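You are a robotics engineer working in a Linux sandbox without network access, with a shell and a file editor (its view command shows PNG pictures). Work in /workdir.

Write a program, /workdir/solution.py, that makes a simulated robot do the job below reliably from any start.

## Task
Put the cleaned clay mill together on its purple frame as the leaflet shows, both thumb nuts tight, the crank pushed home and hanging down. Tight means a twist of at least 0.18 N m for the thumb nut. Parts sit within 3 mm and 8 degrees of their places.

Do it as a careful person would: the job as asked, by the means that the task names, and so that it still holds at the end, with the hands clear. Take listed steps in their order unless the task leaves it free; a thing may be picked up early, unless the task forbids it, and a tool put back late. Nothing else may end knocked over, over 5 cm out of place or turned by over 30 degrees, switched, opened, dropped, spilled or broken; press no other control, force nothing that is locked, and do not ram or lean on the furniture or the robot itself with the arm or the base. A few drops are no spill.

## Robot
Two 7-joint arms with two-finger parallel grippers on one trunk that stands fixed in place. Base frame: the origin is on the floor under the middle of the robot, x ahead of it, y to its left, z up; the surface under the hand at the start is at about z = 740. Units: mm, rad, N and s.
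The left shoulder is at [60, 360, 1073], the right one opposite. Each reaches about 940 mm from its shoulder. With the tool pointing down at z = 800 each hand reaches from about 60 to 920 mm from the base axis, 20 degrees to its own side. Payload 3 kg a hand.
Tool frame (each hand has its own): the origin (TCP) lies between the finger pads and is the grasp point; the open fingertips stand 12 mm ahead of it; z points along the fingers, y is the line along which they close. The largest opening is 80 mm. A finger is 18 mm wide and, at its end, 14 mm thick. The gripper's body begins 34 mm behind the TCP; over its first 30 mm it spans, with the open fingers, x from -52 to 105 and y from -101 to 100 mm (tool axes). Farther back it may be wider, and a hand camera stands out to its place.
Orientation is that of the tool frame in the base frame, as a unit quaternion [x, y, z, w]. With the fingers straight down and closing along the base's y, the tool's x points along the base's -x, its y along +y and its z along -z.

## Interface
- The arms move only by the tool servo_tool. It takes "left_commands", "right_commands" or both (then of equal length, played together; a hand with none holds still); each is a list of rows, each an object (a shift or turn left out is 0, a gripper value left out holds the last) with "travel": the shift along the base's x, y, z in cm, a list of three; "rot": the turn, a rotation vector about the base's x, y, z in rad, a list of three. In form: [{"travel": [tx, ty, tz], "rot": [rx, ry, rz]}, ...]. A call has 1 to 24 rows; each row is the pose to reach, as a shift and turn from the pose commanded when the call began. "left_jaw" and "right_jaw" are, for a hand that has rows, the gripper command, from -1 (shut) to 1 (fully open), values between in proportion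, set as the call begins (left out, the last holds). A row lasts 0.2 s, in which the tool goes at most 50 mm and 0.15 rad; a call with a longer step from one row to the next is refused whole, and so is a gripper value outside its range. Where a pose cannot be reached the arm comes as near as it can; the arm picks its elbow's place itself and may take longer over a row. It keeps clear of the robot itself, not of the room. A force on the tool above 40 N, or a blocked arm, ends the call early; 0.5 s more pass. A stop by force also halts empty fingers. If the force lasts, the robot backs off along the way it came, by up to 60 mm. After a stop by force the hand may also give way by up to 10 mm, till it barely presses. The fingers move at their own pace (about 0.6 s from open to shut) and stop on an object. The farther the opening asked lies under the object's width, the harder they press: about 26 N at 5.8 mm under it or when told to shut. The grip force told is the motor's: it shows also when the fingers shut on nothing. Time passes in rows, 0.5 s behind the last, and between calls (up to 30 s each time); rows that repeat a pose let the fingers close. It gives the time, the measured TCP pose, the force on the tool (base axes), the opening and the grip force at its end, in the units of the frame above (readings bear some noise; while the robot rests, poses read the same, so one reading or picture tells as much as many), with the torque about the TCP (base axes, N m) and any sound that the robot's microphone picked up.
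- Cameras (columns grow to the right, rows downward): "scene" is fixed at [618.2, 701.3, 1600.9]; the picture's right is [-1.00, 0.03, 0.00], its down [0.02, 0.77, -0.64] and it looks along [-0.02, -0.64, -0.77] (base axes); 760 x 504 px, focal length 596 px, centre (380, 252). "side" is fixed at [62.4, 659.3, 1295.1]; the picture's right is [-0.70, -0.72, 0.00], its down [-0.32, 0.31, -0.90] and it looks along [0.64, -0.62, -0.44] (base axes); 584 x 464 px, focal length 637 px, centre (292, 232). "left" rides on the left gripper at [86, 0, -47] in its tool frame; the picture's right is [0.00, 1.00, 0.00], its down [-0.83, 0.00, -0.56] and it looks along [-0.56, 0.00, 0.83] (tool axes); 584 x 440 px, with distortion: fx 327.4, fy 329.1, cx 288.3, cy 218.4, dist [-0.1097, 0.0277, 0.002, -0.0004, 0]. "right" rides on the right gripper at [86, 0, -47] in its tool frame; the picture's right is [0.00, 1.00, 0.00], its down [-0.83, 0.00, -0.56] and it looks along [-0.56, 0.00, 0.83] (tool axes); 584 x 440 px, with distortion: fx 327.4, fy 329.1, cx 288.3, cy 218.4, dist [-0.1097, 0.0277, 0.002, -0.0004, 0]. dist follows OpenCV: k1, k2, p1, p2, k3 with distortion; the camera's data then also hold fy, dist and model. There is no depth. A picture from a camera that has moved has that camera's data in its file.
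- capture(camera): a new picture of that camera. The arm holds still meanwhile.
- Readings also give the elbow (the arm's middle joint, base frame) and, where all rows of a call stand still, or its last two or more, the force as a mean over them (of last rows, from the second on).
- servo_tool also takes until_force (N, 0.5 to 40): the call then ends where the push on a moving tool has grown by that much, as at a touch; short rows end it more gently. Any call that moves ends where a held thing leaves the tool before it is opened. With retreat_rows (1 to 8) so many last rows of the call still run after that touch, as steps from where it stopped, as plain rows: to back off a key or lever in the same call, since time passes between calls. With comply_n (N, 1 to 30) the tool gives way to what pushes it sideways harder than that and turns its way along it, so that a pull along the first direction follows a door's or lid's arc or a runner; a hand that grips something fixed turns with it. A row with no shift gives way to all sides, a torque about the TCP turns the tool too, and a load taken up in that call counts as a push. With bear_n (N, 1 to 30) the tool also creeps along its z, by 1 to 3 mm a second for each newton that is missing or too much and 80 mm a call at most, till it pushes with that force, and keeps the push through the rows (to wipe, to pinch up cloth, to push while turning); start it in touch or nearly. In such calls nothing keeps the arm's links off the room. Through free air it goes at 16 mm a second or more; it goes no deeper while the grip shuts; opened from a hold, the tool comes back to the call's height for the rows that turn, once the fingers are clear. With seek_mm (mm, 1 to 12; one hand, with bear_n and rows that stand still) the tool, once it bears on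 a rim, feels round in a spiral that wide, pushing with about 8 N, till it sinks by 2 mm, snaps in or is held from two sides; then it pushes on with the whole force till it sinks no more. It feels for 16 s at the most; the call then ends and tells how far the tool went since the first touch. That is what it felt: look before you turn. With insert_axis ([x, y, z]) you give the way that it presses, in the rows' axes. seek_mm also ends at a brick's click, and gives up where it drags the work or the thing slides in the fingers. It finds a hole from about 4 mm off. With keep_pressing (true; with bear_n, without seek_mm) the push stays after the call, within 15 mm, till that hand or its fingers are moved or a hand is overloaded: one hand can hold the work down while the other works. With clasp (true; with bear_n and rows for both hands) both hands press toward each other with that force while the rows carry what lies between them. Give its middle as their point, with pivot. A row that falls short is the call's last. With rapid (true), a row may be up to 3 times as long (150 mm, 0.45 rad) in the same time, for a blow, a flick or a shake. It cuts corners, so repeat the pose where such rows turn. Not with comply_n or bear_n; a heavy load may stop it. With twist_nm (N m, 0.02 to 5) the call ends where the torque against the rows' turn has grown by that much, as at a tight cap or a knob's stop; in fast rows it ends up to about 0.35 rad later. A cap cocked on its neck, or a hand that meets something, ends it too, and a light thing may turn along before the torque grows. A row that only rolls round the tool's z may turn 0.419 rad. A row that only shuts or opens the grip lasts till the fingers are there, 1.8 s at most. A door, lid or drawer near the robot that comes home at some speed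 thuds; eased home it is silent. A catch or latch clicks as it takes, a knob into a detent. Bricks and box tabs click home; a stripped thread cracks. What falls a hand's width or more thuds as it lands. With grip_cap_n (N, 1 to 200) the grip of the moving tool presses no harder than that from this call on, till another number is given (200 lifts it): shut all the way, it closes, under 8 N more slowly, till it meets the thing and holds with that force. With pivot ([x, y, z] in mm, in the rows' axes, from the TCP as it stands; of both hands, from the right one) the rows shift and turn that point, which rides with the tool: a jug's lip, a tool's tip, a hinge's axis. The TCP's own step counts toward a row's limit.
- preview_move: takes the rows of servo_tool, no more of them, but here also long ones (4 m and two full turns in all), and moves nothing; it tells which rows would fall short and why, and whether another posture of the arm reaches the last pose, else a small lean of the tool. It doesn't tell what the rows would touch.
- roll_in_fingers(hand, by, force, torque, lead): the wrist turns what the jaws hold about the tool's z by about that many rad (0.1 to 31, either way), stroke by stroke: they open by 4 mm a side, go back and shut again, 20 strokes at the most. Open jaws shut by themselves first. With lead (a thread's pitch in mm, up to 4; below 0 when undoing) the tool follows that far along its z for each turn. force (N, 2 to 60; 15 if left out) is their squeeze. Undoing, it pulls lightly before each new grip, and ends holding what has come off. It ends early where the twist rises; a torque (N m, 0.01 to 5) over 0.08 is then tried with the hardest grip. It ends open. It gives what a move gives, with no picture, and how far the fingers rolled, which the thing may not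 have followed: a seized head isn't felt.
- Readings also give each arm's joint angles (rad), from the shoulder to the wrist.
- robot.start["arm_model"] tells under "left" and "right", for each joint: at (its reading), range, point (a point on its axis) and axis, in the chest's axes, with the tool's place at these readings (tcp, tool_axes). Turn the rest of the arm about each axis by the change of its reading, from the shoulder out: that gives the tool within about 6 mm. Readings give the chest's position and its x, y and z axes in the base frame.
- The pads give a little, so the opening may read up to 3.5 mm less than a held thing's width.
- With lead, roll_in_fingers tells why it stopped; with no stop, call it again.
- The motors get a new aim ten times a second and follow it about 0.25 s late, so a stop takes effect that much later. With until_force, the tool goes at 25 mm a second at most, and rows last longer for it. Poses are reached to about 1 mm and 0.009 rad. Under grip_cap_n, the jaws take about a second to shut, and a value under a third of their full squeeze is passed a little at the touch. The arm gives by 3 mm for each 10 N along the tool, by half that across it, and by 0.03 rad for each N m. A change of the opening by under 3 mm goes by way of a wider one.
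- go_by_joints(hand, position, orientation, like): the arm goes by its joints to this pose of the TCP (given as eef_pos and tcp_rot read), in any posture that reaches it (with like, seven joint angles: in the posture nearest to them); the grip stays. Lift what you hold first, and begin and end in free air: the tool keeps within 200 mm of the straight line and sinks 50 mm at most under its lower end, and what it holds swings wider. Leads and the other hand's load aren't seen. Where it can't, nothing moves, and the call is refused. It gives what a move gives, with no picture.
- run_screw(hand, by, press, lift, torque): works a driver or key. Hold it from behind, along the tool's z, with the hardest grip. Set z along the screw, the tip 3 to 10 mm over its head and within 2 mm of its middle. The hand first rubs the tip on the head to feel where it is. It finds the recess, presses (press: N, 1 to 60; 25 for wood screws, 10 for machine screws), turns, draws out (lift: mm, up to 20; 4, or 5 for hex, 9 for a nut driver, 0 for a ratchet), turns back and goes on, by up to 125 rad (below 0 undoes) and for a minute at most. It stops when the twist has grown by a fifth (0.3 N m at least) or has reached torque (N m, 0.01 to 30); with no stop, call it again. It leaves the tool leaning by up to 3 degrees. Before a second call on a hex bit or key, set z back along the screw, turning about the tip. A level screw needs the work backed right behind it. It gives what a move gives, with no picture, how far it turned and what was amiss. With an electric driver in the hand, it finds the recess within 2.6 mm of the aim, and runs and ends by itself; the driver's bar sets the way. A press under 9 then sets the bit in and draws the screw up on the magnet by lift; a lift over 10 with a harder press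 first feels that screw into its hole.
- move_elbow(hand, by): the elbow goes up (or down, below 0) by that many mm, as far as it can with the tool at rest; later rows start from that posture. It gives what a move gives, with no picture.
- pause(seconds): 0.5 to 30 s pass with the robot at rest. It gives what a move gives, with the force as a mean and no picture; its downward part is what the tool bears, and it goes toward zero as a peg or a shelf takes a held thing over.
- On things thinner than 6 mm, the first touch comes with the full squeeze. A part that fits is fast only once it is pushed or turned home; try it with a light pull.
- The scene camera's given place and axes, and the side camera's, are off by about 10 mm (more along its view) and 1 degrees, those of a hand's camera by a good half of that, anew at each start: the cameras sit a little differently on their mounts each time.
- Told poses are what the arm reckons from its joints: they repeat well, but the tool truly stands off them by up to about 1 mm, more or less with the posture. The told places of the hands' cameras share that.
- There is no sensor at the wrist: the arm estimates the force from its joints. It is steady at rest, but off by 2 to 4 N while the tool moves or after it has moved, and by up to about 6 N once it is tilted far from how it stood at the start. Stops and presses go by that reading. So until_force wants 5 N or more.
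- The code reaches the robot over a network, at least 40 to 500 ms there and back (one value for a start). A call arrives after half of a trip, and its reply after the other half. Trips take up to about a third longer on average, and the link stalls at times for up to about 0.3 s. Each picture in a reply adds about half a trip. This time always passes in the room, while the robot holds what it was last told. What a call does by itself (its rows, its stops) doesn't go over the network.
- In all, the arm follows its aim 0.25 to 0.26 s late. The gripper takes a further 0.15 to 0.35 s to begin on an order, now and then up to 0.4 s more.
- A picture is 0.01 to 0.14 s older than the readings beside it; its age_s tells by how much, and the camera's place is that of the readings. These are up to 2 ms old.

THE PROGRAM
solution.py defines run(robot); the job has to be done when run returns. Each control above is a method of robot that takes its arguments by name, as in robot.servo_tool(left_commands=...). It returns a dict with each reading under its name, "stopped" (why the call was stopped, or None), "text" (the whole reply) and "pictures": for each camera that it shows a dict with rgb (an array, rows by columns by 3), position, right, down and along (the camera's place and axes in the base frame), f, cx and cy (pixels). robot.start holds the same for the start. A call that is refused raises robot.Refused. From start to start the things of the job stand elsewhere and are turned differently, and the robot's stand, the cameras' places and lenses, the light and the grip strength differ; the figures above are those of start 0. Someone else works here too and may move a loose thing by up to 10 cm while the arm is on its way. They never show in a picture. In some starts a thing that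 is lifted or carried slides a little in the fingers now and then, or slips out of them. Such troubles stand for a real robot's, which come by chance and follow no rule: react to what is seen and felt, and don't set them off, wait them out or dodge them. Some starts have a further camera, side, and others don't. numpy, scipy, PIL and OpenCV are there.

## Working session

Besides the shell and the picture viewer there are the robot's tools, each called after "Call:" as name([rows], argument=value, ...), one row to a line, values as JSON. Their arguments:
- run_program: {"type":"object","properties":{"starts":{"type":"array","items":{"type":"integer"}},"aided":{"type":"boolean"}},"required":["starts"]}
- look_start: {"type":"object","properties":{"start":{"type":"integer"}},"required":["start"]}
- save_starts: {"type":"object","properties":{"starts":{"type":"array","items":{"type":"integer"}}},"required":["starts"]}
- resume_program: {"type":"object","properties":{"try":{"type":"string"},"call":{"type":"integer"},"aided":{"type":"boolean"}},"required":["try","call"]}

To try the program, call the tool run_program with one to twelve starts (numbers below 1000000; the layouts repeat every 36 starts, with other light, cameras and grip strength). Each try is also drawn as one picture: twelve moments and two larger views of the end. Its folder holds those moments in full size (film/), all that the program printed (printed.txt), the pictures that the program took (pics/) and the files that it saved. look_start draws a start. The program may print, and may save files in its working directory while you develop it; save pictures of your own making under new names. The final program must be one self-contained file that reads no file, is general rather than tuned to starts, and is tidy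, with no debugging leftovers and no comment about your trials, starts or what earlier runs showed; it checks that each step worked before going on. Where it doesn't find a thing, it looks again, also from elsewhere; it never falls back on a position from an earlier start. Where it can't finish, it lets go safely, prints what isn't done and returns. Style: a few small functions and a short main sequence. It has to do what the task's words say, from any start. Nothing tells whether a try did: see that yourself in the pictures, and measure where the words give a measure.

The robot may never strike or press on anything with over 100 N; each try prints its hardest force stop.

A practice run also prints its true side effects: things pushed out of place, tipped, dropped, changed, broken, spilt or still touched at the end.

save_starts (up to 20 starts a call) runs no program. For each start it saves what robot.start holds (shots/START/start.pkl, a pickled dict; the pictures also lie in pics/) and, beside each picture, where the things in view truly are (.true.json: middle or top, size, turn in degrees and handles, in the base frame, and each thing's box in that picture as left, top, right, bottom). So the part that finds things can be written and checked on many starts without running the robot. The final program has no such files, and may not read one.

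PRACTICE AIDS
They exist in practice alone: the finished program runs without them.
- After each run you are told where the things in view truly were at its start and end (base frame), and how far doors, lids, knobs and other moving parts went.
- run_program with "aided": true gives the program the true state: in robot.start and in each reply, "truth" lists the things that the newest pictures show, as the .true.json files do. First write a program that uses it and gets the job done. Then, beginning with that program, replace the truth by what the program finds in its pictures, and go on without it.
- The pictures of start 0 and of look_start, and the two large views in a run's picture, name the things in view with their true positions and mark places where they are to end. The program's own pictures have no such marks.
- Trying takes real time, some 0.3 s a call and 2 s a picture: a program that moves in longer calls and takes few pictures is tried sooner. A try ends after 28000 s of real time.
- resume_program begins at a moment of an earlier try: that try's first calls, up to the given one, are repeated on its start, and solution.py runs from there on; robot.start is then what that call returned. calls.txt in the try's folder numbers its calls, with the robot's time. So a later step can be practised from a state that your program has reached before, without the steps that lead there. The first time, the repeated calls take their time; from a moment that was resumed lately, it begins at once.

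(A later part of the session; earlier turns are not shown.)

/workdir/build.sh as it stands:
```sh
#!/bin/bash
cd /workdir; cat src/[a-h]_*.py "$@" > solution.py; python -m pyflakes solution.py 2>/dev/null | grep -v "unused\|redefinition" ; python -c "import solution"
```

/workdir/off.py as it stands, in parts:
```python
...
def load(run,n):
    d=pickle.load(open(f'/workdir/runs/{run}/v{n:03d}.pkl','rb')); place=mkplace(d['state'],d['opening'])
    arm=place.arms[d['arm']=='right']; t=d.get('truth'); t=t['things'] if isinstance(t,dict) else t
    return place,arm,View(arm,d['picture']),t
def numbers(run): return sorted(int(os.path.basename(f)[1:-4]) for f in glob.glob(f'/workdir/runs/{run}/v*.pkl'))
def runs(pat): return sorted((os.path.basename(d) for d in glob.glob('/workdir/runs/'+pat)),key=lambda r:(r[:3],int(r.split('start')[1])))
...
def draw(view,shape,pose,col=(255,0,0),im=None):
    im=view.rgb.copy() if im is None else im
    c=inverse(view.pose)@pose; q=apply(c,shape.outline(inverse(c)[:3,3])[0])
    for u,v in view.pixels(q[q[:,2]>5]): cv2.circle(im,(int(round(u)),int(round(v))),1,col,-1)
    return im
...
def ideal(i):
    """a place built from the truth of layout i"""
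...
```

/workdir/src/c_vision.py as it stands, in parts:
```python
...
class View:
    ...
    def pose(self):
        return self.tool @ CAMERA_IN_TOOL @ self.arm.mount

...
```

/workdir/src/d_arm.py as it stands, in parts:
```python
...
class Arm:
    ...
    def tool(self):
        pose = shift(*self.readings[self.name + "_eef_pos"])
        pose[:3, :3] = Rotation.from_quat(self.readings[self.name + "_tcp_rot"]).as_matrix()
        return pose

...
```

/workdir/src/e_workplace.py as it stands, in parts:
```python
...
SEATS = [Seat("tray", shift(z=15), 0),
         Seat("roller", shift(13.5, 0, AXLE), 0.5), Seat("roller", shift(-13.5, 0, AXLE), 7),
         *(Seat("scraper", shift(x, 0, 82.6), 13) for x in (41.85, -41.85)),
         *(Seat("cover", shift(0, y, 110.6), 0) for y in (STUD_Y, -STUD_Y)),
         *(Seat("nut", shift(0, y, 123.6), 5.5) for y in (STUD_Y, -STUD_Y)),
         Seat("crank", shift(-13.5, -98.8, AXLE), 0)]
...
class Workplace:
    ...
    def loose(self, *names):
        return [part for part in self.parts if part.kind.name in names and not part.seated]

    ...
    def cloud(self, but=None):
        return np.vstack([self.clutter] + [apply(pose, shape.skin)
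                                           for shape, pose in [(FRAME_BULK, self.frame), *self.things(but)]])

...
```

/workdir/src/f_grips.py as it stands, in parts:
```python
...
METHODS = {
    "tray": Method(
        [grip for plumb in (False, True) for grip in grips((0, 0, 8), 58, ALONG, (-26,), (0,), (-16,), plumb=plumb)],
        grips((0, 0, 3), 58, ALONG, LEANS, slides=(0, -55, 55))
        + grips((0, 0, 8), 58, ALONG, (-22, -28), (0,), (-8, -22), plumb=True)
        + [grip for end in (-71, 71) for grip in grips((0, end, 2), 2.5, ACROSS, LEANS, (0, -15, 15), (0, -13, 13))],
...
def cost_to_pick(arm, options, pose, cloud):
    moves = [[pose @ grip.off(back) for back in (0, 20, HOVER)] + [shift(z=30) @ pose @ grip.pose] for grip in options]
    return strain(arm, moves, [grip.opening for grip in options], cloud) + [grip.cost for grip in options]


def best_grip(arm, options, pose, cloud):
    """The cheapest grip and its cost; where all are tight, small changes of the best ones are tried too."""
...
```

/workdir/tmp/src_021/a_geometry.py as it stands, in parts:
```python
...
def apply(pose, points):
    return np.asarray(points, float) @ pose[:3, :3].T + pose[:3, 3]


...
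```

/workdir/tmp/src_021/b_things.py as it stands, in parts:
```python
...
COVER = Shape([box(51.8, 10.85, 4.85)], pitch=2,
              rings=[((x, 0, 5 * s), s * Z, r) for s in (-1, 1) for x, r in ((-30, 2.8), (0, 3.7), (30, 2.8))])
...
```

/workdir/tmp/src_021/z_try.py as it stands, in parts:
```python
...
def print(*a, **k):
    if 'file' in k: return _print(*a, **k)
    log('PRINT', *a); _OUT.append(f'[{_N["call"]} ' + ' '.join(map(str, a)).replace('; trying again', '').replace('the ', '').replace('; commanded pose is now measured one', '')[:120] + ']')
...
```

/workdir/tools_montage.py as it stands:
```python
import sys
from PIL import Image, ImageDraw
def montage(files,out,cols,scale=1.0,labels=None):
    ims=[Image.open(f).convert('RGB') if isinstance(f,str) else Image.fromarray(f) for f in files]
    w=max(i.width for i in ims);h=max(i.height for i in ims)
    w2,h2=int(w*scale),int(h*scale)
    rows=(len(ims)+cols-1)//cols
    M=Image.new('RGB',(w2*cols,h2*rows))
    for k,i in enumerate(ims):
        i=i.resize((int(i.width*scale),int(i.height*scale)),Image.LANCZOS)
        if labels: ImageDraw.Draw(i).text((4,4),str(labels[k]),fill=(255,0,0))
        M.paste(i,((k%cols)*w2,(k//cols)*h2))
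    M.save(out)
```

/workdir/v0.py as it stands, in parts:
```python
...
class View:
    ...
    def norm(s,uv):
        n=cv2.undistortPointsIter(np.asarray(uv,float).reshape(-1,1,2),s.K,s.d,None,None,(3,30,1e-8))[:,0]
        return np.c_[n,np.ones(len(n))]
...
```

Call:
run_program(starts=[123,137,144,145,146,147,148,149,150,151], aided=true)

```text
start 123: the program ran to its end; ended at 1044 s after 357 calls; force stops 0; side effects: none; picture: runs/022_start123/film.png
truly, at the start (base frame, mm): steel roller middle [742.0, 326.0, 763.0], turned -176.0 degrees; scraper plate middle [639.0, 318.0, 771.0], turned -86.0 degrees; bearing cover middle [705.0, -133.0, 745.0], turned 66.0 degrees; steel roller middle [798.0, 330.0, 763.0], turned 4.0 degrees; scraper plate middle [684.0, 321.0, 771.0], turned -86.0 degrees; bearing cover middle [716.0, -247.0, 745.0], turned 33.0 degrees; catch tray middle [925.0, -190.0, 749.0], turned 60.0 degrees; crank handle middle [584.0, -125.0, 749.0], turned -107.0 degrees; thumb nut middle [619.0, 185.0, 748.0], turned -139.0 degrees; thumb nut middle [578.0, 64.0, 748.0], turned -16.0 degrees; drying rest middle [719.0, 324.0, 750.0], turned -86.0 degrees; black daisy bead middle [625.0, -367.0, 759.0], turned 127.0 degrees; pink round bead middle [685.0, -344.0, 756.0], turned -159.0 degrees; pen blank middle [795.0, -355.0, 822.0], turned -90.0 degrees; yellow drum bead middle [685.0, -390.0, 757.0], turned 164.0 degrees; bead board middle [655.0, -390.0, 748.0], turned -90.0 degrees
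truly, at the end (base frame, mm): steel roller middle [718.0, 50.0, 831.0], turned 0.0 degrees; scraper plate middle [663.0, 49.0, 823.0], turned -90.0 degrees; bearing cover middle [706.0, 138.0, 851.0], turned -90.0 degrees; steel roller middle [691.0, 50.0, 831.0], turned -180.0 degrees; scraper plate middle [747.0, 50.0, 823.0], turned -90.0 degrees; bearing cover middle [706.0, -38.0, 851.0], turned -90.0 degrees; catch tray middle [705.0, 50.0, 755.0], turned 90.0 degrees; crank handle middle [691.0, -62.0, 800.0], turned -90.0 degrees; thumb nut middle [705.0, 138.0, 864.0], turned -174.0 degrees; thumb nut middle [705.0, -38.0, 864.0], turned -89.0 degrees; silver end cap middle [625.0, -413.0, 756.0], turned 90.0 degrees; black daisy bead middle [625.0, -367.0, 759.0], turned 127.0 degrees; bead board middle [655.0, -390.0, 748.0], turned -90.0 degrees; purple round bead middle [685.0, -436.0, 757.0], turned 90.0 degrees; yellow drum bead middle [685.0, -390.0, 757.0], turned 164.0 degrees; pink round bead middle [685.0, -344.0, 756.0], turned -159.0 degrees
tra rol [101 roller is no longer where it was] rol scr scr cov cov nut nut cra cpu 116 rss 283

start 137: the program ran to its end; ended at 1087 s after 363 calls; force stops 0; side effects: none; picture: runs/022_start137/film.png
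truly, at the start (base frame, mm): steel roller middle [617.0, 167.0, 763.0], turned -145.0 degrees; scraper plate middle [533.0, 108.0, 771.0], turned -55.0 degrees; bearing cover middle [601.0, -52.0, 745.0], turned -162.0 degrees; steel roller middle [664.0, 200.0, 763.0], turned 35.0 degrees; scraper plate middle [570.0, 134.0, 771.0], turned -55.0 degrees; bearing cover middle [739.0, -248.0, 745.0], turned -133.0 degrees; catch tray middle [904.0, -290.0, 749.0], turned -117.0 degrees; crank handle middle [593.0, -219.0, 749.0], turned -105.0 degrees; thumb nut middle [498.0, -48.0, 748.0], turned 13.0 degrees; thumb nut middle [486.0, -265.0, 748.0], turned 177.0 degrees; black daisy bead middle [625.0, -467.0, 759.0], turned 127.0 degrees; pink round bead middle [685.0, -444.0, 756.0], turned -159.0 degrees; drying rest middle [599.0, 154.0, 750.0], turned -55.0 degrees; pen blank middle [795.0, -455.0, 822.0], turned -90.0 degrees; yellow drum bead middle [685.0, -490.0, 757.0], turned 164.0 degrees; bead board middle [655.0, -490.0, 748.0], turned -90.0 degrees
truly, at the end (base frame, mm): steel roller middle [691.0, -51.0, 831.0], turned 0.0 degrees; scraper plate middle [663.0, -50.0, 823.0], turned -90.0 degrees; bearing cover middle [706.0, -139.0, 851.0], turned 90.0 degrees; steel roller middle [718.0, -50.0, 831.0], turned 0.0 degrees; scraper plate middle [747.0, -51.0, 823.0], turned -90.0 degrees; bearing cover middle [706.0, 38.0, 851.0], turned -90.0 degrees; catch tray middle [705.0, -50.0, 755.0], turned -90.0 degrees; crank handle middle [690.0, -162.0, 800.0], turned -91.0 degrees; thumb nut middle [705.0, 38.0, 864.0], turned 141.0 degrees; thumb nut middle [705.0, -138.0, 864.0], turned -45.0 degrees; black daisy bead middle [625.0,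 -467.0, 759.0], turned 127.0 degrees; silver end cap middle [625.0, -513.0, 756.0], turned 90.0 degrees; bead board middle [655.0, -490.0, 748.0], turned -90.0 degrees; yellow drum bead middle [685.0, -490.0, 757.0], turned 164.0 degrees; pink round bead middle [685.0, -444.0, 756.0], turned -159.0 degrees; purple round bead middle [685.0, -536.0, 757.0], turned 90.0 degrees
tra rol rol scr scr cov cov nut [268 right arm was stopped on its way: stopped in row 18 (right hand): held thing left tool] nut cra cpu 122 rss 288

start 144: the program ran to its end; ended at 1035 s after 324 calls; force stops 0; side effects: none; picture: runs/022_start144/film.png
truly, at the start (base frame, mm): steel roller middle [652.0, 289.0, 763.0], turned -170.0 degrees; scraper plate middle [551.0, 271.0, 771.0], turned -80.0 degrees; bearing cover middle [930.0, -205.0, 745.0], turned -131.0 degrees; steel roller middle [708.0, 298.0, 763.0], turned 10.0 degrees; scraper plate middle [595.0, 278.0, 771.0], turned -80.0 degrees; bearing cover middle [508.0, 57.0, 745.0], turned 123.0 degrees; catch tray middle [825.0, -174.0, 749.0], turned -88.0 degrees; crank handle middle [583.0, -164.0, 749.0], turned -87.0 degrees; thumb nut middle [698.0, -183.0, 748.0], turned -123.0 degrees; thumb nut middle [667.0, -237.0, 748.0], turned 81.0 degrees; drying rest middle [630.0, 285.0, 750.0], turned -80.0 degrees; pink round bead middle [685.0, -394.0, 756.0], turned -159.0 degrees; black daisy bead middle [625.0, -417.0, 759.0], turned 127.0 degrees; pen blank middle [795.0, -405.0, 822.0], turned -90.0 degrees; leaflet middle [888.0, 144.0, 873.0], turned -82.0 degrees; yellow drum bead middle [685.0, -440.0, 757.0], turned 164.0 degrees
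truly, at the end (base frame, mm): steel roller middle [718.0, 0.0, 831.0], turned 0.0 degrees; scraper plate middle [663.0, 1.0, 823.0], turned -90.0 degrees; bearing cover middle [706.0, -88.0, 851.0], turned 91.0 degrees; steel roller middle [691.0, 0.0, 831.0], turned -180.0 degrees; scraper plate middle [747.0, 1.0, 823.0], turned -90.0 degrees; bearing cover middle [705.0, 88.0, 851.0], turned -90.0 degrees; catch tray middle [706.0, 0.0, 755.0], turned -90.0 degrees; crank handle middle [690.0, -112.0, 800.0], turned -90.0 degrees; thumb nut middle [705.0, 88.0, 864.0], turned 112.0 degrees; thumb nut middle [705.0, -88.0, 864.0], turned 5.0 degrees; silver end cap middle [625.0, -463.0, 756.0], turned 90.0 degrees; black daisy bead middle [625.0, -417.0, 759.0], turned 127.0 degrees; bead board middle [655.0, -440.0, 748.0], turned -90.0 degrees; purple round bead middle [685.0, -486.0, 757.0], turned 90.0 degrees; yellow drum bead middle [685.0, -440.0, 757.0], turned 164.0 degrees; pink round bead middle [685.0, -394.0, 756.0], turned -159.0 degrees
tra rol rol scr scr cov cov nut nut cra cpu 109 rss 285

start 145: the program ran to its end; ended at 1018 s after 358 calls; force stops 0; side effects: none; picture: runs/022_start145/film.png
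truly, at the start (base frame, mm): steel roller middle [617.0, 254.0, 763.0], turned 178.0 degrees; scraper plate middle [514.0, 257.0, 771.0], turned -92.0 degrees; bearing cover middle [575.0, 71.0, 745.0], turned -78.0 degrees; steel roller middle [674.0, 252.0, 763.0], turned -2.0 degrees; scraper plate middle [559.0, 256.0, 771.0], turned -92.0 degrees; bearing cover middle [694.0, -231.0, 745.0], turned 38.0 degrees; catch tray middle [866.0, -279.0, 749.0], turned -22.0 degrees; crank handle middle [466.0, -100.0, 749.0], turned -118.0 degrees; thumb nut middle [632.0, -142.0, 748.0], turned 17.0 degrees; thumb nut middle [564.0, -217.0, 748.0], turned 53.0 degrees; drying rest middle [594.0, 255.0, 750.0], turned -92.0 degrees; black daisy bead middle [625.0, -417.0, 759.0], turned 127.0 degrees; pink round bead middle [685.0, -394.0, 756.0], turned -159.0 degrees; silver end cap middle [625.0, -463.0, 756.0], turned 90.0 degrees; bead board middle [655.0, -440.0, 748.0], turned -90.0 degrees; yellow drum bead middle [685.0, -440.0, 757.0], turned 164.0 degrees
truly, at the end (base frame, mm): steel roller middle [691.0, 1.0, 831.0], turned -180.0 degrees; scraper plate middle [663.0, 0.0, 823.0], turned -90.0 degrees; bearing cover middle [704.0, 88.0, 851.0], turned -90.0 degrees; steel roller middle [718.0, 1.0, 831.0], turned 0.0 degrees; scraper plate middle [747.0, -1.0, 823.0], turned -90.0 degrees; bearing cover middle [705.0, -88.0, 851.0], turned 90.0 degrees; catch tray middle [705.0, 0.0, 755.0], turned 90.0 degrees; crank handle middle [691.0, -112.0, 800.0], turned -90.0 degrees; thumb nut middle [705.0, -88.0, 864.0], turned -113.0 degrees; thumb nut middle [705.0, 88.0, 864.0], turned -20.0 degrees; silver end cap middle [625.0, -463.0, 756.0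], turned 90.0 degrees; black daisy bead middle [625.0, -417.0, 759.0], turned 127.0 degrees; bead board middle [655.0, -440.0, 748.0], turned -90.0 degrees; purple round bead middle [685.0, -486.0, 757.0], turned 90.0 degrees; yellow drum bead middle [685.0, -440.0, 757.0], turned 164.0 degrees; pink round bead middle [685.0, -394.0, 756.0], turned -159.0 degrees
tra rol rol scr scr cov cov nut nut cra cpu 96 rss 281

start 146: the program ran to its end; ended at 1157 s after 444 calls; force stops 1, the hardest at 43 N; side effects: none; picture: runs/022_start146/film.png
truly, at the start (base frame, mm): steel roller middle [726.0, 230.0, 763.0], turned 170.0 degrees; scraper plate middle [624.0, 248.0, 771.0], turned -100.0 degrees; bearing cover middle [614.0, -130.0, 745.0], turned 34.0 degrees; steel roller middle [782.0, 220.0, 763.0], turned -10.0 degrees; scraper plate middle [669.0, 240.0, 771.0], turned -100.0 degrees; bearing cover middle [766.0, -346.0, 745.0], turned -104.0 degrees; catch tray middle [935.0, -334.0, 749.0], turned 24.0 degrees; crank handle middle [575.0, -257.0, 749.0], turned -55.0 degrees; thumb nut middle [820.0, -210.0, 748.0], turned 149.0 degrees; thumb nut middle [504.0, 8.0, 748.0], turned -167.0 degrees; black daisy bead middle [675.0, -467.0, 759.0], turned 127.0 degrees; drying rest middle [704.0, 234.0, 750.0], turned -100.0 degrees; pink round bead middle [735.0, -444.0, 756.0], turned -159.0 degrees; silver end cap middle [675.0, -513.0, 756.0], turned 90.0 degrees; bead board middle [705.0, -490.0, 748.0], turned -90.0 degrees
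truly, at the end (base frame, mm): steel roller middle [741.0, -51.0, 831.0], turned 0.0 degrees; scraper plate middle [713.0, -50.0, 823.0], turned -90.0 degrees; bearing cover middle [754.0, 38.0, 851.0], turned 90.0 degrees; steel roller middle [769.0, -50.0, 831.0], turned 0.0 degrees; scraper plate middle [797.0, -49.0, 823.0], turned 90.0 degrees; bearing cover middle [755.0, -138.0, 851.0], turned -90.0 degrees; catch tray middle [755.0, -50.0, 755.0], turned -90.0 degrees; crank handle middle [742.0, -162.0, 800.0], turned -90.0 degrees; thumb nut middle [755.0, -138.0, 864.0], turned -47.0 degrees; thumb nut middle [755.0, 38.0, 864.0], turned -19.0 degrees; black daisy bead middle [675.0, -467.0, 759.0], turned 127.0 degrees; silver end cap middle [675.0, -513.0, 756.0], turned 90.0 degrees; bead board middle [705.0, -490.0, 748.0], turned -90.0 degrees; yellow drum bead middle [735.0, -490.0, 757.0], turned 164.0 degrees; pink round bead middle [735.0, -444.0, 756.0], turned -159.0 degrees; purple round bead middle [735.0, -536.0, 757.0], turned 90.0 degrees
[34 tray is no longer where it was] tra rol rol [125 left arm was stopped on its way: stopped in row 12 (left hand): force on tool passed its limit at 43 N (readings are fro] [141 scraper did not go in] [161 scraper did not go in] [181 scraper did not go in] scr scr cov cov nut nut cra cpu 121 rss 283

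start 147: the program ran to its end; ended at 1210 s after 390 calls; force stops 0; side effects: none; picture: runs/022_start147/film.png
truly, at the start (base frame, mm): steel roller middle [675.0, 341.0, 763.0], turned -145.0 degrees; scraper plate middle [591.0, 282.0, 771.0], turned -55.0 degrees; bearing cover middle [782.0, -137.0, 745.0], turned 172.0 degrees; steel roller middle [722.0, 374.0, 763.0], turned 35.0 degrees; scraper plate middle [628.0, 308.0, 771.0], turned -55.0 degrees; bearing cover middle [573.0, 9.0, 745.0], turned 22.0 degrees; catch tray middle [914.0, -160.0, 749.0], turned 177.0 degrees; crank handle middle [599.0, -127.0, 749.0], turned -95.0 degrees; thumb nut middle [482.0, 90.0, 748.0], turned 53.0 degrees; thumb nut middle [449.0, -53.0, 748.0], turned -66.0 degrees; drying rest middle [657.0, 328.0, 750.0], turned -55.0 degrees; black daisy bead middle [625.0, -317.0, 759.0], turned 127.0 degrees; pink round bead middle [685.0, -294.0, 756.0], turned -159.0 degrees; pen blank middle [795.0, -305.0, 822.0], turned -90.0 degrees; yellow drum bead middle [685.0, -340.0, 757.0], turned 164.0 degrees; silver end cap middle [625.0, -363.0, 756.0], turned 90.0 degrees
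truly, at the end (base frame, mm): steel roller middle [718.0, 100.0, 831.0], turned 0.0 degrees; scraper plate middle [663.0, 100.0, 823.0], turned -90.0 degrees; bearing cover middle [706.0, 187.0, 851.0], turned 90.0 degrees; steel roller middle [692.0, 100.0, 831.0], turned 180.0 degrees; scraper plate middle [747.0, 100.0, 823.0], turned -90.0 degrees; bearing cover middle [705.0, 12.0, 851.0], turned -90.0 degrees; catch tray middle [705.0, 99.0, 755.0], turned 90.0 degrees; crank handle middle [691.0, -12.0, 800.0], turned -90.0 degrees; thumb nut middle [705.0, 188.0, 864.0], turned 155.0 degrees; thumb nut middle [705.0, 12.0, 864.0], turned 104.0 degrees; silver end cap middle [625.0, -363.0, 756.0], turned 90.0 degrees; black daisy bead middle [625.0, -317.0, 759.0], turned 127.0 degrees; purple round bead middle [685.0, -386.0, 757.0], turned 90.0 degrees; bead board middle [655.0, -340.0, 748.0], turned -90.0 degrees; drying rest middle [657.0, 328.0, 750.0], turned -55.0 degrees; yellow drum bead middle [685.0, -340.0, 757.0], turned 164.0 degrees
[61 tray did not go in] tra rol rol scr scr cov [214 cover is no longer where it was] cov nut [329 nut did not go in] nut cra cpu 120 rss 284

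start 148: the program ran to its end; ended at 927 s after 315 calls; force stops 0; side effects: none; picture: runs/022_start148/film.png
truly, at the start (base frame, mm): steel roller middle [661.0, 177.0, 763.0], turned -152.0 degrees; scraper plate middle [569.0, 130.0, 771.0], turned -62.0 degrees; bearing cover middle [524.0, -127.0, 745.0], turned -60.0 degrees; steel roller middle [711.0, 204.0, 763.0], turned 28.0 degrees; scraper plate middle [609.0, 151.0, 771.0], turned -62.0 degrees; bearing cover middle [665.0, -271.0, 745.0], turned -106.0 degrees; catch tray middle [856.0, -236.0, 749.0], turned -10.0 degrees; crank handle middle [502.0, -235.0, 749.0], turned -73.0 degrees; thumb nut middle [614.0, -186.0, 748.0], turned 69.0 degrees; thumb nut middle [612.0, -385.0, 748.0], turned 126.0 degrees; drying rest middle [641.0, 167.0, 750.0], turned -62.0 degrees; black daisy bead middle [625.0, -467.0, 759.0], turned 127.0 degrees; pink round bead middle [685.0, -444.0, 756.0], turned -159.0 degrees; silver end cap middle [625.0, -513.0, 756.0], turned 90.0 degrees; bead board middle [655.0, -490.0, 748.0], turned -90.0 degrees; yellow drum bead middle [685.0, -490.0, 757.0], turned 164.0 degrees
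truly, at the end (base frame, mm): steel roller middle [692.0, -51.0, 831.0], turned 180.0 degrees; scraper plate middle [747.0, -50.0, 823.0], turned -90.0 degrees; bearing cover middle [706.0, 38.0, 851.0], turned -90.0 degrees; steel roller middle [718.0, -50.0, 831.0], turned 0.0 degrees; scraper plate middle [663.0, -51.0, 823.0], turned -90.0 degrees; bearing cover middle [705.0, -138.0, 851.0], turned 90.0 degrees; catch tray middle [705.0, -50.0, 755.0], turned -90.0 degrees; crank handle middle [690.0, -162.0, 800.0], turned -91.0 degrees; thumb nut middle [705.0, 38.0, 864.0], turned -68.0 degrees; thumb nut middle [705.0, -138.0, 864.0], turned -10.0 degrees; black daisy bead middle [625.0, -467.0, 759.0], turned 127.0 degrees; silver end cap middle [625.0, -513.0, 756.0], turned 90.0 degrees; bead board middle [655.0, -490.0, 748.0], turned -90.0 degrees; yellow drum bead middle [685.0, -490.0, 757.0], turned 164.0 degrees; pink round bead middle [685.0, -444.0, 756.0], turned -159.0 degrees; purple round bead middle [685.0, -536.0, 757.0], turned 90.0 degrees
tra rol rol scr scr cov cov nut nut cra cpu 94 rss 282

start 149: the program ran to its end; ended at 1090 s after 342 calls; force stops 0; side effects: none; picture: runs/022_start149/film.png
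truly, at the start (base frame, mm): steel roller middle [681.0, 288.0, 763.0], turned -162.0 degrees; scraper plate middle [584.0, 256.0, 771.0], turned -72.0 degrees; bearing cover middle [874.0, -195.0, 745.0], turned -91.0 degrees; steel roller middle [736.0, 306.0, 763.0], turned 18.0 degrees; scraper plate middle [626.0, 270.0, 771.0], turned -72.0 degrees; bearing cover middle [572.0, -67.0, 745.0], turned -75.0 degrees; catch tray middle [807.0, -300.0, 749.0], turned 156.0 degrees; crank handle middle [531.0, -231.0, 749.0], turned -90.0 degrees; thumb nut middle [771.0, -143.0, 748.0], turned 62.0 degrees; thumb nut middle [558.0, 130.0, 748.0], turned -178.0 degrees; pink round bead middle [685.0, -394.0, 756.0], turned -159.0 degrees; black daisy bead middle [625.0, -417.0, 759.0], turned 127.0 degrees; pen blank middle [795.0, -405.0, 822.0], turned -90.0 degrees; yellow drum bead middle [685.0, -440.0, 757.0], turned 164.0 degrees; bead board middle [655.0, -440.0, 748.0], turned -90.0 degrees; silver end cap middle [625.0, -463.0, 756.0], turned 90.0 degrees
truly, at the end (base frame, mm): steel roller middle [718.0, 0.0, 831.0], turned 0.0 degrees; scraper plate middle [663.0, 0.0, 823.0], turned -90.0 degrees; bearing cover middle [706.0, -88.0, 851.0], turned -90.0 degrees; steel roller middle [691.0, -1.0, 831.0], turned 0.0 degrees; scraper plate middle [747.0, 1.0, 823.0], turned -90.0 degrees; bearing cover middle [705.0, 88.0, 851.0], turned 90.0 degrees; catch tray middle [705.0, 0.0, 755.0], turned -90.0 degrees; crank handle middle [690.0, -112.0, 800.0], turned -90.0 degrees; thumb nut middle [705.0, -88.0, 864.0], turned -134.0 degrees; thumb nut middle [705.0, 88.0, 864.0], turned -4.0 degrees; silver end cap middle [625.0, -463.0, 756.0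], turned 90.0 degrees; black daisy bead middle [625.0, -417.0, 759.0], turned 127.0 degrees; bead board middle [655.0, -440.0, 748.0], turned -90.0 degrees; purple round bead middle [685.0, -486.0, 757.0], turned 90.0 degrees; yellow drum bead middle [685.0, -440.0, 757.0], turned 164.0 degrees; pink round bead middle [685.0, -394.0, 756.0], turned -159.0 degrees
tra rol rol scr scr cov cov nut nut cra cpu 107 rss 285

start 150: the program ran to its end; ended at 1100 s after 367 calls; force stops 0; side effects: none; picture: runs/022_start150/film.png
truly, at the start (base frame, mm): steel roller middle [611.0, 258.0, 763.0], turned -158.0 degrees; scraper plate middle [515.0, 220.0, 771.0], turned -68.0 degrees; bearing cover middle [805.0, -86.0, 745.0], turned -177.0 degrees; steel roller middle [664.0, 279.0, 763.0], turned 22.0 degrees; scraper plate middle [557.0, 237.0, 771.0], turned -68.0 degrees; bearing cover middle [718.0, -210.0, 745.0], turned 58.0 degrees; catch tray middle [831.0, -301.0, 749.0], turned -1.0 degrees; crank handle middle [532.0, -242.0, 749.0], turned -111.0 degrees; thumb nut middle [617.0, -167.0, 748.0], turned -130.0 degrees; thumb nut middle [478.0, -28.0, 748.0], turned 140.0 degrees; black daisy bead middle [625.0, -417.0, 759.0], turned 127.0 degrees; pink round bead middle [685.0, -394.0, 756.0], turned -159.0 degrees; drying rest middle [590.0, 250.0, 750.0], turned -68.0 degrees; silver end cap middle [625.0, -463.0, 756.0], turned 90.0 degrees; bead board middle [655.0, -440.0, 748.0], turned -90.0 degrees; yellow drum bead middle [685.0, -440.0, 757.0], turned 164.0 degrees
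truly, at the end (base frame, mm): steel roller middle [691.0, 1.0, 831.0], turned 0.0 degrees; scraper plate middle [663.0, 0.0, 823.0], turned -90.0 degrees; bearing cover middle [633.0, -84.0, 792.0], turned -112.0 degrees; steel roller middle [719.0, 0.0, 831.0], turned -180.0 degrees; scraper plate middle [747.0, 0.0, 823.0], turned -90.0 degrees; bearing cover middle [705.0, 88.0, 851.0], turned 90.0 degrees; catch tray middle [705.0, 0.0, 755.0], turned 90.0 degrees; crank handle middle [690.0, -112.0, 800.0], turned -90.0 degrees; thumb nut middle [705.0, -88.0, 864.0], turned 140.0 degrees; thumb nut middle [705.0, 88.0, 864.0], turned -92.0 degrees; silver end cap middle [625.0, -463.0, 756.0], turned 90.0 degrees; black daisy bead middle [625.0, -417.0, 759.0], turned 127.0 degrees; bead board middle [655.0, -440.0, 748.0], turned -90.0 degrees; purple round bead middle [685.0, -486.0, 757.0], turned 90.0 degrees; yellow drum bead middle [685.0, -440.0, 757.0], turned 164.0 degrees; pink round bead middle [685.0, -394.0, 756.0], turned -159.0 degrees
tra rol [96 left arm was stopped on its way: stopped in row 9 (left hand): held thing left tool] rol scr scr cov cov nut nut cra cpu 155 rss 286

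start 151: the program ran to its end; ended at 916 s after 400 calls; force stops 0; side effects: none; picture: runs/022_start151/film.png
truly, at the start (base frame, mm): steel roller middle [755.0, 225.0, 763.0], turned 165.0 degrees; scraper plate middle [656.0, 253.0, 771.0], turned -105.0 degrees; bearing cover middle [856.0, -37.0, 745.0], turned -168.0 degrees; steel roller middle [810.0, 210.0, 763.0], turned -15.0 degrees; scraper plate middle [699.0, 241.0, 771.0], turned -105.0 degrees; bearing cover middle [831.0, -274.0, 745.0], turned -58.0 degrees; catch tray middle [818.0, -184.0, 749.0], turned 2.0 degrees; crank handle middle [597.0, -118.0, 749.0], turned -68.0 degrees; thumb nut middle [545.0, 238.0, 748.0], turned -32.0 degrees; thumb nut middle [444.0, -139.0, 748.0], turned -158.0 degrees; drying rest middle [734.0, 231.0, 750.0], turned -105.0 degrees
truly, at the end (base frame, mm): steel roller middle [768.0, 1.0, 831.0], turned 0.0 degrees; scraper plate middle [713.0, 0.0, 823.0], turned -90.0 degrees; bearing cover middle [887.0, -67.0, 745.0], turned -156.0 degrees; steel roller middle [741.0, 1.0, 831.0], turned -180.0 degrees; scraper plate middle [797.0, 0.0, 823.0], turned 90.0 degrees; bearing cover middle [755.0, 88.0, 851.0], turned -90.0 degrees; catch tray middle [755.0, 0.0, 755.0], turned -90.0 degrees; crank handle middle [597.0, -118.0, 749.0], turned -68.0 degrees; thumb nut middle [545.0, 238.0, 748.0], turned -32.0 degrees; thumb nut middle [444.0, -139.0, 748.0], turned -158.0 degrees; silver end cap middle [675.0, -463.0, 756.0], turned 90.0 degrees; black daisy bead middle [675.0, -417.0, 759.0], turned 127.0 degrees; bead board middle [705.0, -440.0, 748.0], turned -90.0 degrees; purple round bead middle [735.0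, -486.0, 757.0], turned 90.0 degrees; yellow drum bead middle [735.0, -440.0, 757.0], turned 164.0 degrees
[41 cover was not between fingers] [72 tray slipped out of fingers] tra rol rol scr scr [209 cover slipped out of fingers] cov [237 cover lies where no hand can get at it] [250 cover lies where no hand can get at it] [262 cover lies where no hand can get at it] [274 cover lies where no hand can get at it] [287 cover lies where no hand can get at it] [302 cover lies where no hand can get at it] [319 cover lies where no hand can get at it] [334 cover lies where no hand can get at it] [349 cover lies where no hand can get at it] [364 cover lies where no hand can get at it] [381 cover lies where no hand can get at it] [398 cover lies where no hand can get at it] [398 giving up: too many mishaps in one step. Not in place: cover, crank, nut, nut] cpu 243 rss 283
```

```bash
cd /workdir && ./build.sh && grep "=====" runs/022_start150/log.txt | tr '\n' ' '; cat > tmp/track.py <<'E'
from off import *
import sys
run,name=os.environ['R'],os.environ['K']; last=[]
for n in numbers(run):
    d=pickle.load(open(f'runs/{run}/v{n:03d}.pkl','rb')); t=d['truth']; t=t['things'] if isinstance(t,dict) else t
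    for x in t:
        if name in x['name'] and not any(np.linalg.norm(np.subtract(x['centre'],c))<3 for c in last):
            last.append(x['centre']); print(n,[int(c) for c in x['centre']],int(x['yaw']),x['tilt'],end='; ')
print()
E
R=022_start150 K=cover python - < tmp/track.py; R=022_start151 K=cover python - < tmp/track.py;  ./lg.sh 022_start151 32 62 150
```

```text
===== 0 call 32 cpu 29 ===== 1 call 67 cpu 51 ===== 2 call 88 cpu 69 ===== lost97 call 97 cpu 73 ===== 3 call 126 cpu 86 ===== 4 call 154 cpu 96 ===== 5 call 181 cpu 101 ===== 6 call 201 cpu 107 ===== lost206 call 206 cpu 120 ===== 7 call 252 cpu 142 ===== 8 call 300 cpu 147 ===== 9 call 342 cpu 153 ===== 10 call 366 cpu 155 2 [805, -86, 745] -177 0; 2 [718, -210, 745] 58 0; 189 [718, -209, 775] 58 0; 192 [706, 88, 885] 90 0; 194 [705, 88, 873] 90 0; 201 [705, 88, 851] 90 0; 208 [809, -134, 745] -178 0; 221 [825, -130, 775] 158 1; 223 [518, -44, 862] -168 14; 238 [698, -88, 903] -89 7; 240 [700, -88, 884] -89 14; 242 [699, -88, 893] -89 6; 244 [695, -88, 903] -89 18; 252 [633, -84, 792] -112 75; 
2 [856, -37, 745] -168 0; 2 [831, -274, 745] -58 0; 46 [887, -67, 745] -156 0; 226 [831, -274, 775] -60 0; 228 [755, 87, 887] -90 0; 230 [755, 88, 874] -90 0; 237 [755, 88, 851] -90 0; 
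#33 t90 l 24r [360. -386.1 -138.7] {jaw: 0.12} -> [760.0 83.2 910.8] o 45.0 0.1
#34 t92 l 5r [62.6 -67.1 -24.1] {jaw: 0.12} -> [822.7 16.1 887.3] o 45.0 0.1
#35 t94 l 7r [-0. 0.1 -80.] {jaw: 0.12} -> [822.4 16.1 807.2] o 45.0 0.0
 v36 COVER sup 0.91 moved [0.3 0.41 -0.01] [-0. 0. -0.04] at [855.52 -36.98 744.91]
#37 t96 l 2r [3.3 -1.8 -9.3] -> [825.8 14.3 798.0] o 45.0 0.0
#38 t98 l 10r [13.1 -10.5 -41.7] {uf: 8.0} -> [838.3 4.4 756.5] o 45.0 0.1
#39 t100 l 5r [0. 0. 0.] {jaw: -1.0} -> [838.6 4.6 756.4] o 0.0 23.2
#40 t103 l 5r [0. 0. 0.] {jaw: 0.12} -> [838.6 4.6 756.4] o 44.5 0.0
#41 t104 l 5r [-16. 13. 51.] -> [823.0 17.4 807.3] o 44.5 0.1
PRINT the cover was not between the fingers; trying again
#42 t106 l 6r [0. 0. 172.8] -> [822.7 17.0 979.8] o 44.5 0.0
===== lost42 call 42 cpu 37
#43 t112 l 24r [-360.2 385.8 59.7] -> [462.7 403.2 1039.7] o 44.5 0.0
#44 t114 l 5r [-62.7 67.1 10.4] -> [399.8 470.3 1049.9] o 44.5 0.2
#45 t118 r 15r [355.5 406.2 -30.8] {jaw: 1.0} -> [756.0 -63.6 1019.7] o 80.1 0.1
#47 t121 r 11r [68.8 -149.2 15.3] {jaw: 1.0} -> [824.2 -213.2 1034.4] o 80.1 0.1
FIND cover [46 48] rating 1.05 [886.75 -67.91 744.99 0. -0. -66.45]
#49 t130 r 8r [-93.6 25.9 -221.9] {jaw: -0.66} -> [730.8 -186.7 812.7] o 13.8 0.0
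 v50 TRAY sup 0.76 moved [0.48 -0.7 -0.02] [-0. 0. 0.38] at [817.42 -184.73 748.88]
#51 t131 r 2r [3.1 -1.3 -9.7] -> [734.0 -188.6 803.0] o 13.8 0.1
#52 t134 r 10r [11.6 0.6 -43.5] {uf: 8.0} -> [745.9 -187.8 759.7] o 13.8 0.0
#53 t136 r 5r [0. 0. 0.] {jaw: -1.0} -> [745.9 -187.8 759.7] o 2.1 34.2
#54 t138 r 5r [0. 0. 30.] -> [745.5 -188.3 789.3] o 2.1 34.0
 v55 TRUE tray in tool [-1.3 -0.1 0.4] 2.0 15 [770.0 825.0]
 v55 TRAY sup 0.95 moved [0.13 1.36 -1.54] [-0.19 0.08 0.09] at [817.14 -183.62 795.81]
#56 t146 r 22r [-277.5 242.3 1.7] -> [468.0 54.7 791.6] o 1.8 34.4
#57 t149 r 10r [0. -0.1 -30.1] {uf: 8.0} -> [468.4 54.2 764.0] o 1.8 34.0 {stopped: " 10 (right hand): touch
#58 t150 r 3r [-0.3 0.1 -2.8] {uf: 10.0} -> [468.8 54.7 763.9] F [0.6 0.2 7.2] o 1.8 33.7
#59 t152 r 5r [0. 0. 0.] {jaw: -0.69} -> [468.7 54.7 764.0] o 13.0 0.1
#60 t154 r 7r [-0. -0. 53.] -> [467.9 54.5 814.0] o 13.0 0.0
#61 t159 r 17r [70.4 -39.2 -1.4] {jaw: 0.73} -> [538.5 15.1 812.8] o 68.9 0.1
 v62 TRAY sup 0.71 moved [0.35 -0.08 0.01] [0. 0. -0.37] at [530.35 19.92 749.01]
```

```bash
cd /workdir && ./lg.sh 022_start150 202 253 140; cat > tmp/q.py <<'E'
from off import *
ims=[]
for run,n in (('022_start151',36),('022_start151',46),('022_start150',221),('022_start150',238),('022_start150',244),('022_start150',252)):
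    pl,arm,v,t=load(run,n); ims.append(draw(v,COVER,v.tool@arm.held) if arm.part else v.rgb)
montage(ims,'tmp/a.png',3,.8)
E
python - < tmp/q.py
```

```text
#202 t468 r 11r [146.2 -203.6 -176.] {jaw: -1.0} -> [807.3 -123.8 816.5] o 0.0 31.3
#203 t473 r 20r [-0.1 0. -56.9] {uf: 8.0} -> [807.8 -123.3 762.2] o 0.0 30.9
#204 t479 r 24r [0.8 -109.5 0.3] {uf: 16} -> [807.9 -233.4 760.4] o 0.0 31.3
#205 t480 r 3r [0. -10. 0.] {uf: 16} -> [807.8 -243.4 760.2] o 0.0 30.8
#206 t482 r 6r [0.1 -0. 55.] -> [807.5 -242.9 815.3] o 0.0 31.3
===== lost206 call 206 cpu 120
#207 t484 r 8r [-73.5 73.5 204.1] {jaw: 1.0} -> [734.4 -169.9 1019.8] o 79.8 0.0
#209 t487 r 10r [-26.8 -99.9 -0.1] {jaw: 1.0} -> [707.9 -269.7 1019.6] o 79.8 0.0
#211 t490 r 11r [81.9 -75.1 -0.1] {jaw: 1.0} -> [789.5 -345.3 1018.5] o 79.8 0.2
#213 t494 r 12r [48.8 80.5 -16.1] {jaw: 1.0} -> [838.7 -263.9 1002.7] o 79.8 0.0
FIND cover [208 210 212 214] rating 1.00 [809.68 -134.16 744.97 0. -0. -88.24]
#215 t509 r 16r [-41.5 66.4 -195.6] {jaw: -0.04} -> [796.9 -198.3 807.1] o 38.9 0.1
 v216 COVER sup 0.99 moved [-1.01 0.17 -0.04] [-0. 0. -0.25] at [808.66 -133.99 744.93]
#217 t510 r 2r [0.3 3.7 -9.3] -> [797.0 -194.1 798.4] o 38.9 0.2
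#218 t513 r 11r [7.2 15.1 -41.9] {uf: 8.0} -> [804.2 -179.4 756.3] o 38.9 0.0
#219 t515 r 5r [0. 0. 0.] {jaw: -1.0} -> [804.1 -179.4 756.3] o 21.0 40.3
#220 t517 r 5r [0. 0. 30.] -> [804.4 -178.8 786.1] o 21.0 39.4
 v221 TRUE cover in tool [-6.3 1.9 2.1] 158.0 1 [770.0 781.0]
 v221 COVER sup 0.91 moved [1.16 1.64 0.12] [0.94 0.58 -0.19] at [824.52 -136.91 768.79]
#222 t530 r 23r [-275.5 82.8 75.6] -> [528.7 -96.4 861.7] o 21.0 40.3
 v223 TRUE cover in tool [-5.5 2. 2.2] -168.0 14 [845.0 880.0]
 v223 COVER sup 0.94 moved [-0.03 -0.12 0.01] [-0.05 0.26 0.] at [519.94 -50.25 849.85]
#224 t532 r 2r [0. 0.1 0.] -> [528.7 -96.6 861.6] o 21.0 39.9
#225 t533 l move_elbow {hand: left by: 100} -> [399.9 469.9 1050.6] o 80.1 0.1 {left OOR: row 1}
#226 t536 l 14r [122.1 -466.9 -85.2] {jaw: -0.18} -> [521.4 2.6 965.0] o 32.8 0.0
#227 t539 l 12r [-2.1 -15.9 -52.5] {uf: 8.0} -> [519.6 -13.3 912.8] o 32.8 0.0
 v228 COVER sup 0.35 moved [-0.61 0.43 0.87] [-1.04 -0.07 1.21] at [519.33 -49.79 850.52]
#229 t541 l 2r [-1.9 -1.7 -9.7] -> [518.0 -13.5 902.3] o 32.8 0.0
#230 t544 l 10r [-1.5 -14.2 -42.6] {uf: 8.0} -> [516.0 -28.9 860.4] o 32.8 0.2
#231 t546 l 5r [0. 0. 0.] {jaw: -1.0} -> [515.8 -28.9 860.5] o 21.6 40.4
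#232 t548 r 5r [0. 0. 0.] {jaw: -0.04} -> [528.7 -96.1 861.5] o 38.1 0.1
#233 t550 r 11r [7.6 -147. 41.4] -> [536.6 -243.4 903.2] o 38.1 0.0
 v234 TRUE cover in tool [2.3 1. -12.] -169.0 13 [845.0 878.0]
 v234 COVER sup 0.51 moved [-0.07 0.22 0.33] [0.69 0.11 -0.05] at [518.18 -46.7 844.18]
#235 t552 r move_elbow {hand: right by: 100} -> [536.6 -243.3 903.0] o 38.1 0.0 {right OOR: row 1}
#236 t556 r 14r [-136.6 -226.7 147.] -> [399.9 -469.8 1050.1] o 38.1 0.1
#237 t562 l 24r [167.2 -59.6 36.3] -> [683.4 -88.3 896.4] o 21.6 39.9
 v238 TRUE cover in tool [1.7 0.3 -12.6] -89.0 7 [892.0 914.0]
 v238 COVER sup 0.42 moved [-0.73 -0.22 -0.17] [-0.1 0.02 0.06] at [704.35 -88. 886.23]
#239 t564 l 4r [0.3 -0.3 -13.2] -> [684.4 -88.7 883.2] o 21.6 40.5
 v240 TRUE cover in tool [2.2 0.7 -12.5] -89.0 14 [866.0 901.0]
 v240 COVER sup 0.51 moved [0.47 0.01 -0.9] [0. 1.53 0.01] at [702.39 -87.82 864.75]
#241 t566 l 4r [0.6 0.3 3.9] -> [684.3 -88.4 887.4] o 21.6 40.0
 v242 TRUE cover in tool [2.2 0.4 -12.] -89.0 6 [883.0 903.0]
 v242 COVER sup 0.56 moved [-1.99 -0.99 -2.45] [0.03 3.28 -0.31] at [700.78 -88.77 867.74]
#243 t568 l 3r [-2.2 0.1 7.] -> [682.4 -88.7 894.5] o 21.6 40.0
 v244 TRUE cover in tool [2.6 0.7 -12.3] -89.0 18 [882.0 924.0]
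 v244 COVER sup 0.79 moved [-0.34 0.29 -0.35] [0.18 1.92 0.01] at [707.19 -87.99 874.92]
#245 t570 l 2r [-0. -0.2 0.2] -> [681.9 -88.8 894.6] o 21.6 40.0
#246 t575 l 22r [0. 0. -7.5] {uf: 14} -> [682.7 -88.8 887.6] o 21.6 40.2
#247 t577 l 6r [0. 0. -14.5] {uf: 8} -> [682.2 -88.4 872.2] o 21.6 40.3
#248 t579 l 5r [0. 0. 0.] {jaw: -0.28} -> [682.2 -88.4 872.2] o 28.6 0.0
#249 t581 l 7r [-5.3 -0. 51.] -> [676.9 -88.6 923.3] o 28.6 0.1
#250 t584 l move_elbow {hand: left by: 100} -> [676.7 -89.0 923.6] o 28.6 0.0 {left OOR: row 1}
#251 t586 l 8r [-16.6 9.2 69.] {jaw: 1.0} -> [660.7 -79.5 992.7] o 80.1 0.2
 v252 COVER sup 0.65 moved [0.41 1.02 -1.46] [-0.42 -0.3 0.1] at [705.23 -86.65 848.94]
===== 7 call 252 cpu 142
#253 t593 l 24r [-180.9 51.6 -183.1] {jaw: -0.05} -> [480.0 -27.6 809.2] o 38.1 0.0
 v254 NUT sup 0.71 moved [-1.66 -0.59 -0.] [0. -0. -0.] at [477.63 -28.71 747.99]
```

View /workdir/tmp/a.png

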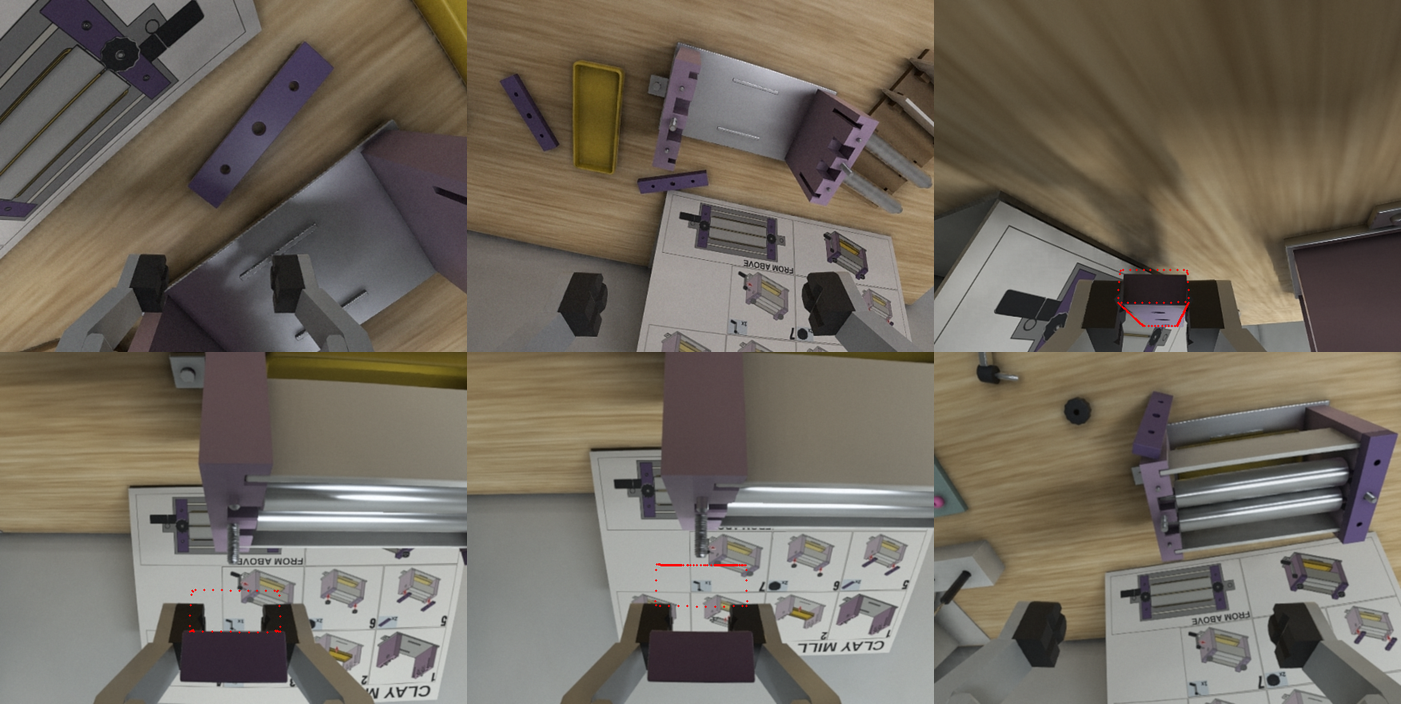

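```bash
cd /workdir && cat > tmp/hard.py <<'E'
from off import *
from multiprocessing import Pool
def nums(g):
    c=dict(zip(g.remake.__code__.co_freevars,[x.cell_contents for x in g.remake.__closure__])); return f"{c['point'][0]},{c['yaw']},{np.round(c['numbers']).astype(int).tolist()}"
def one(i):
    pl=ideal(i); out=[]
    mill=[apply(pl.frame@seat.pose,part.kind.shape.skin) for seat in SEATS for part in pl.loose(seat.name)[:1]]
    for part in pl.loose('cover','nut'):
        if part.pose is None: continue
        m=METHODS[part.kind.name]; cloud=np.vstack([pl.cloud(),*mill])
        late=min(cost_to_pick(a,o,part.pose,cloud).min() for o in (m.fitting,m.fetching) for a in pl.arms)
        if late>4:
            g,c,a=min(((*best_grip(a,m.fetching+m.fitting,part.pose,pl.cloud()),a) for a in pl.arms),key=lambda o:o[1])
            out.append(f"{i} {part.kind.name} {(part.pose-pl.frame)[:2,3]} fr{pl.frame[:2,3]} yaw{np.degrees(np.arctan2(part.pose[1,0],part.pose[0,0]))%180:.0f} late{late:.0f} now{c:.1f} {a.name[0]} {nums(g)}")
    return out
with Pool(2) as P: print('\n'.join(sum(P.map(one,range(36),1),[])))
E
time python - < tmp/hard.py
```

```text
multiprocessing.pool.RemoteTraceback: 
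"""
Traceback (most recent call last):
  File "<stdin>", line 6, in one
  File "/workdir/off.py", line 55, in ideal
    b=by('bead board') or by('daisy'); c=np.array(b[0]['centre'][:2])+((50,440) if 'board' in b[0]['name'] else (80,417))
                                                  ~^^^
IndexError: list index out of range
"""

The above exception was the direct cause of the following exception:

Traceback (most recent call last):
  File "<stdin>", line 16, in <module>
IndexError: list index out of range

real	6m15.469s
user	12m9.632s
sys	0m0.242s
```

```bash
cd /workdir && python - <<'E'
s=open('tmp/hard.py').read()
s=s.replace("pl=ideal(i); out=[]","""rs=[r for r in runs('01[6-9]*')+runs('02*') if int(r.split('start')[1])%36==i and os.path.exists(f'runs/{r}/c_0.pkl')]; out=[]
    if not rs: return [f'{i} none']
    pl=ck(rs[-1])""").replace("late=min(cost_to_pick(a,o,part.pose,cloud).min() for o in (m.fitting,m.fetching) for a in pl.arms)","""late=99
        for o,a in itertools.product((m.fitting,m.fetching),pl.arms[::-1]):
            if late>4: late=min(late,cost_to_pick(a,o,part.pose,cloud).min())""")
open('tmp/hard.py','w').write(s)
E
time python - < tmp/hard.py
```

```text
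0 cover [ 223.7 -206.8] fr[705.4   0.8] yaw140 late7 now7.3 r 34,180,[22, 0, -11, 33]
6 cover [ 99.7 -86.1] fr[705.2   0.1] yaw93 late70 now59.7 r 34,180,[-6, 0, -11, 48]
7 cover [100.3 -37.6] fr[754.9   0.2] yaw102 late99 now8.9 l 34,0,[-22, 0, 11, 39]
8 nut [ 167.2 -129.8] fr[706.2 -50.5] yaw84 late4 now4.1 r 0,180,[15, -8, 0, 0]
19 nut [93.1 50.8] fr[705.   -0.5] yaw124 late73 now2.1 l 0,60,[0, -8, 0, 0]
28 nut [159.7 -68.2] fr[705.    0.6] yaw114 late84 now3.3 r 0,90,[-22, -8, 0, 0]
29 cover [-104.2   -2. ] fr[705.6 -49.6] yaw108 late8 now0.8 r 0,0,[0, 0, 0, 0]
30 cover [-110.9    1.8] fr[705.3  50.4] yaw92 late7 now0.8 l 0,0,[0, 0, 0, 0]
31 cover [ 94.7 -26.5] fr[704.9   0.5] yaw89 late99 now8.3 l 34,0,[-7, 0, 11, 44]
32 cover [ -75.5 -108.7] fr[705.   50.5] yaw116 late7 now1.7 r 0,180,[-7, 0, 46, 0]
33 nut [ 97.3 -52.4] fr[705.3   0.4] yaw52 late69 now2.2 r 0,120,[0, 8, 0, 0]
35 nut [ 75.8 -24.7] fr[704.3   0.6] yaw96 late78 now2.2 r 0,90,[0, 8, 0, 0]
real	1m34.244s
user	2m48.939s
sys	0m0.284s
```

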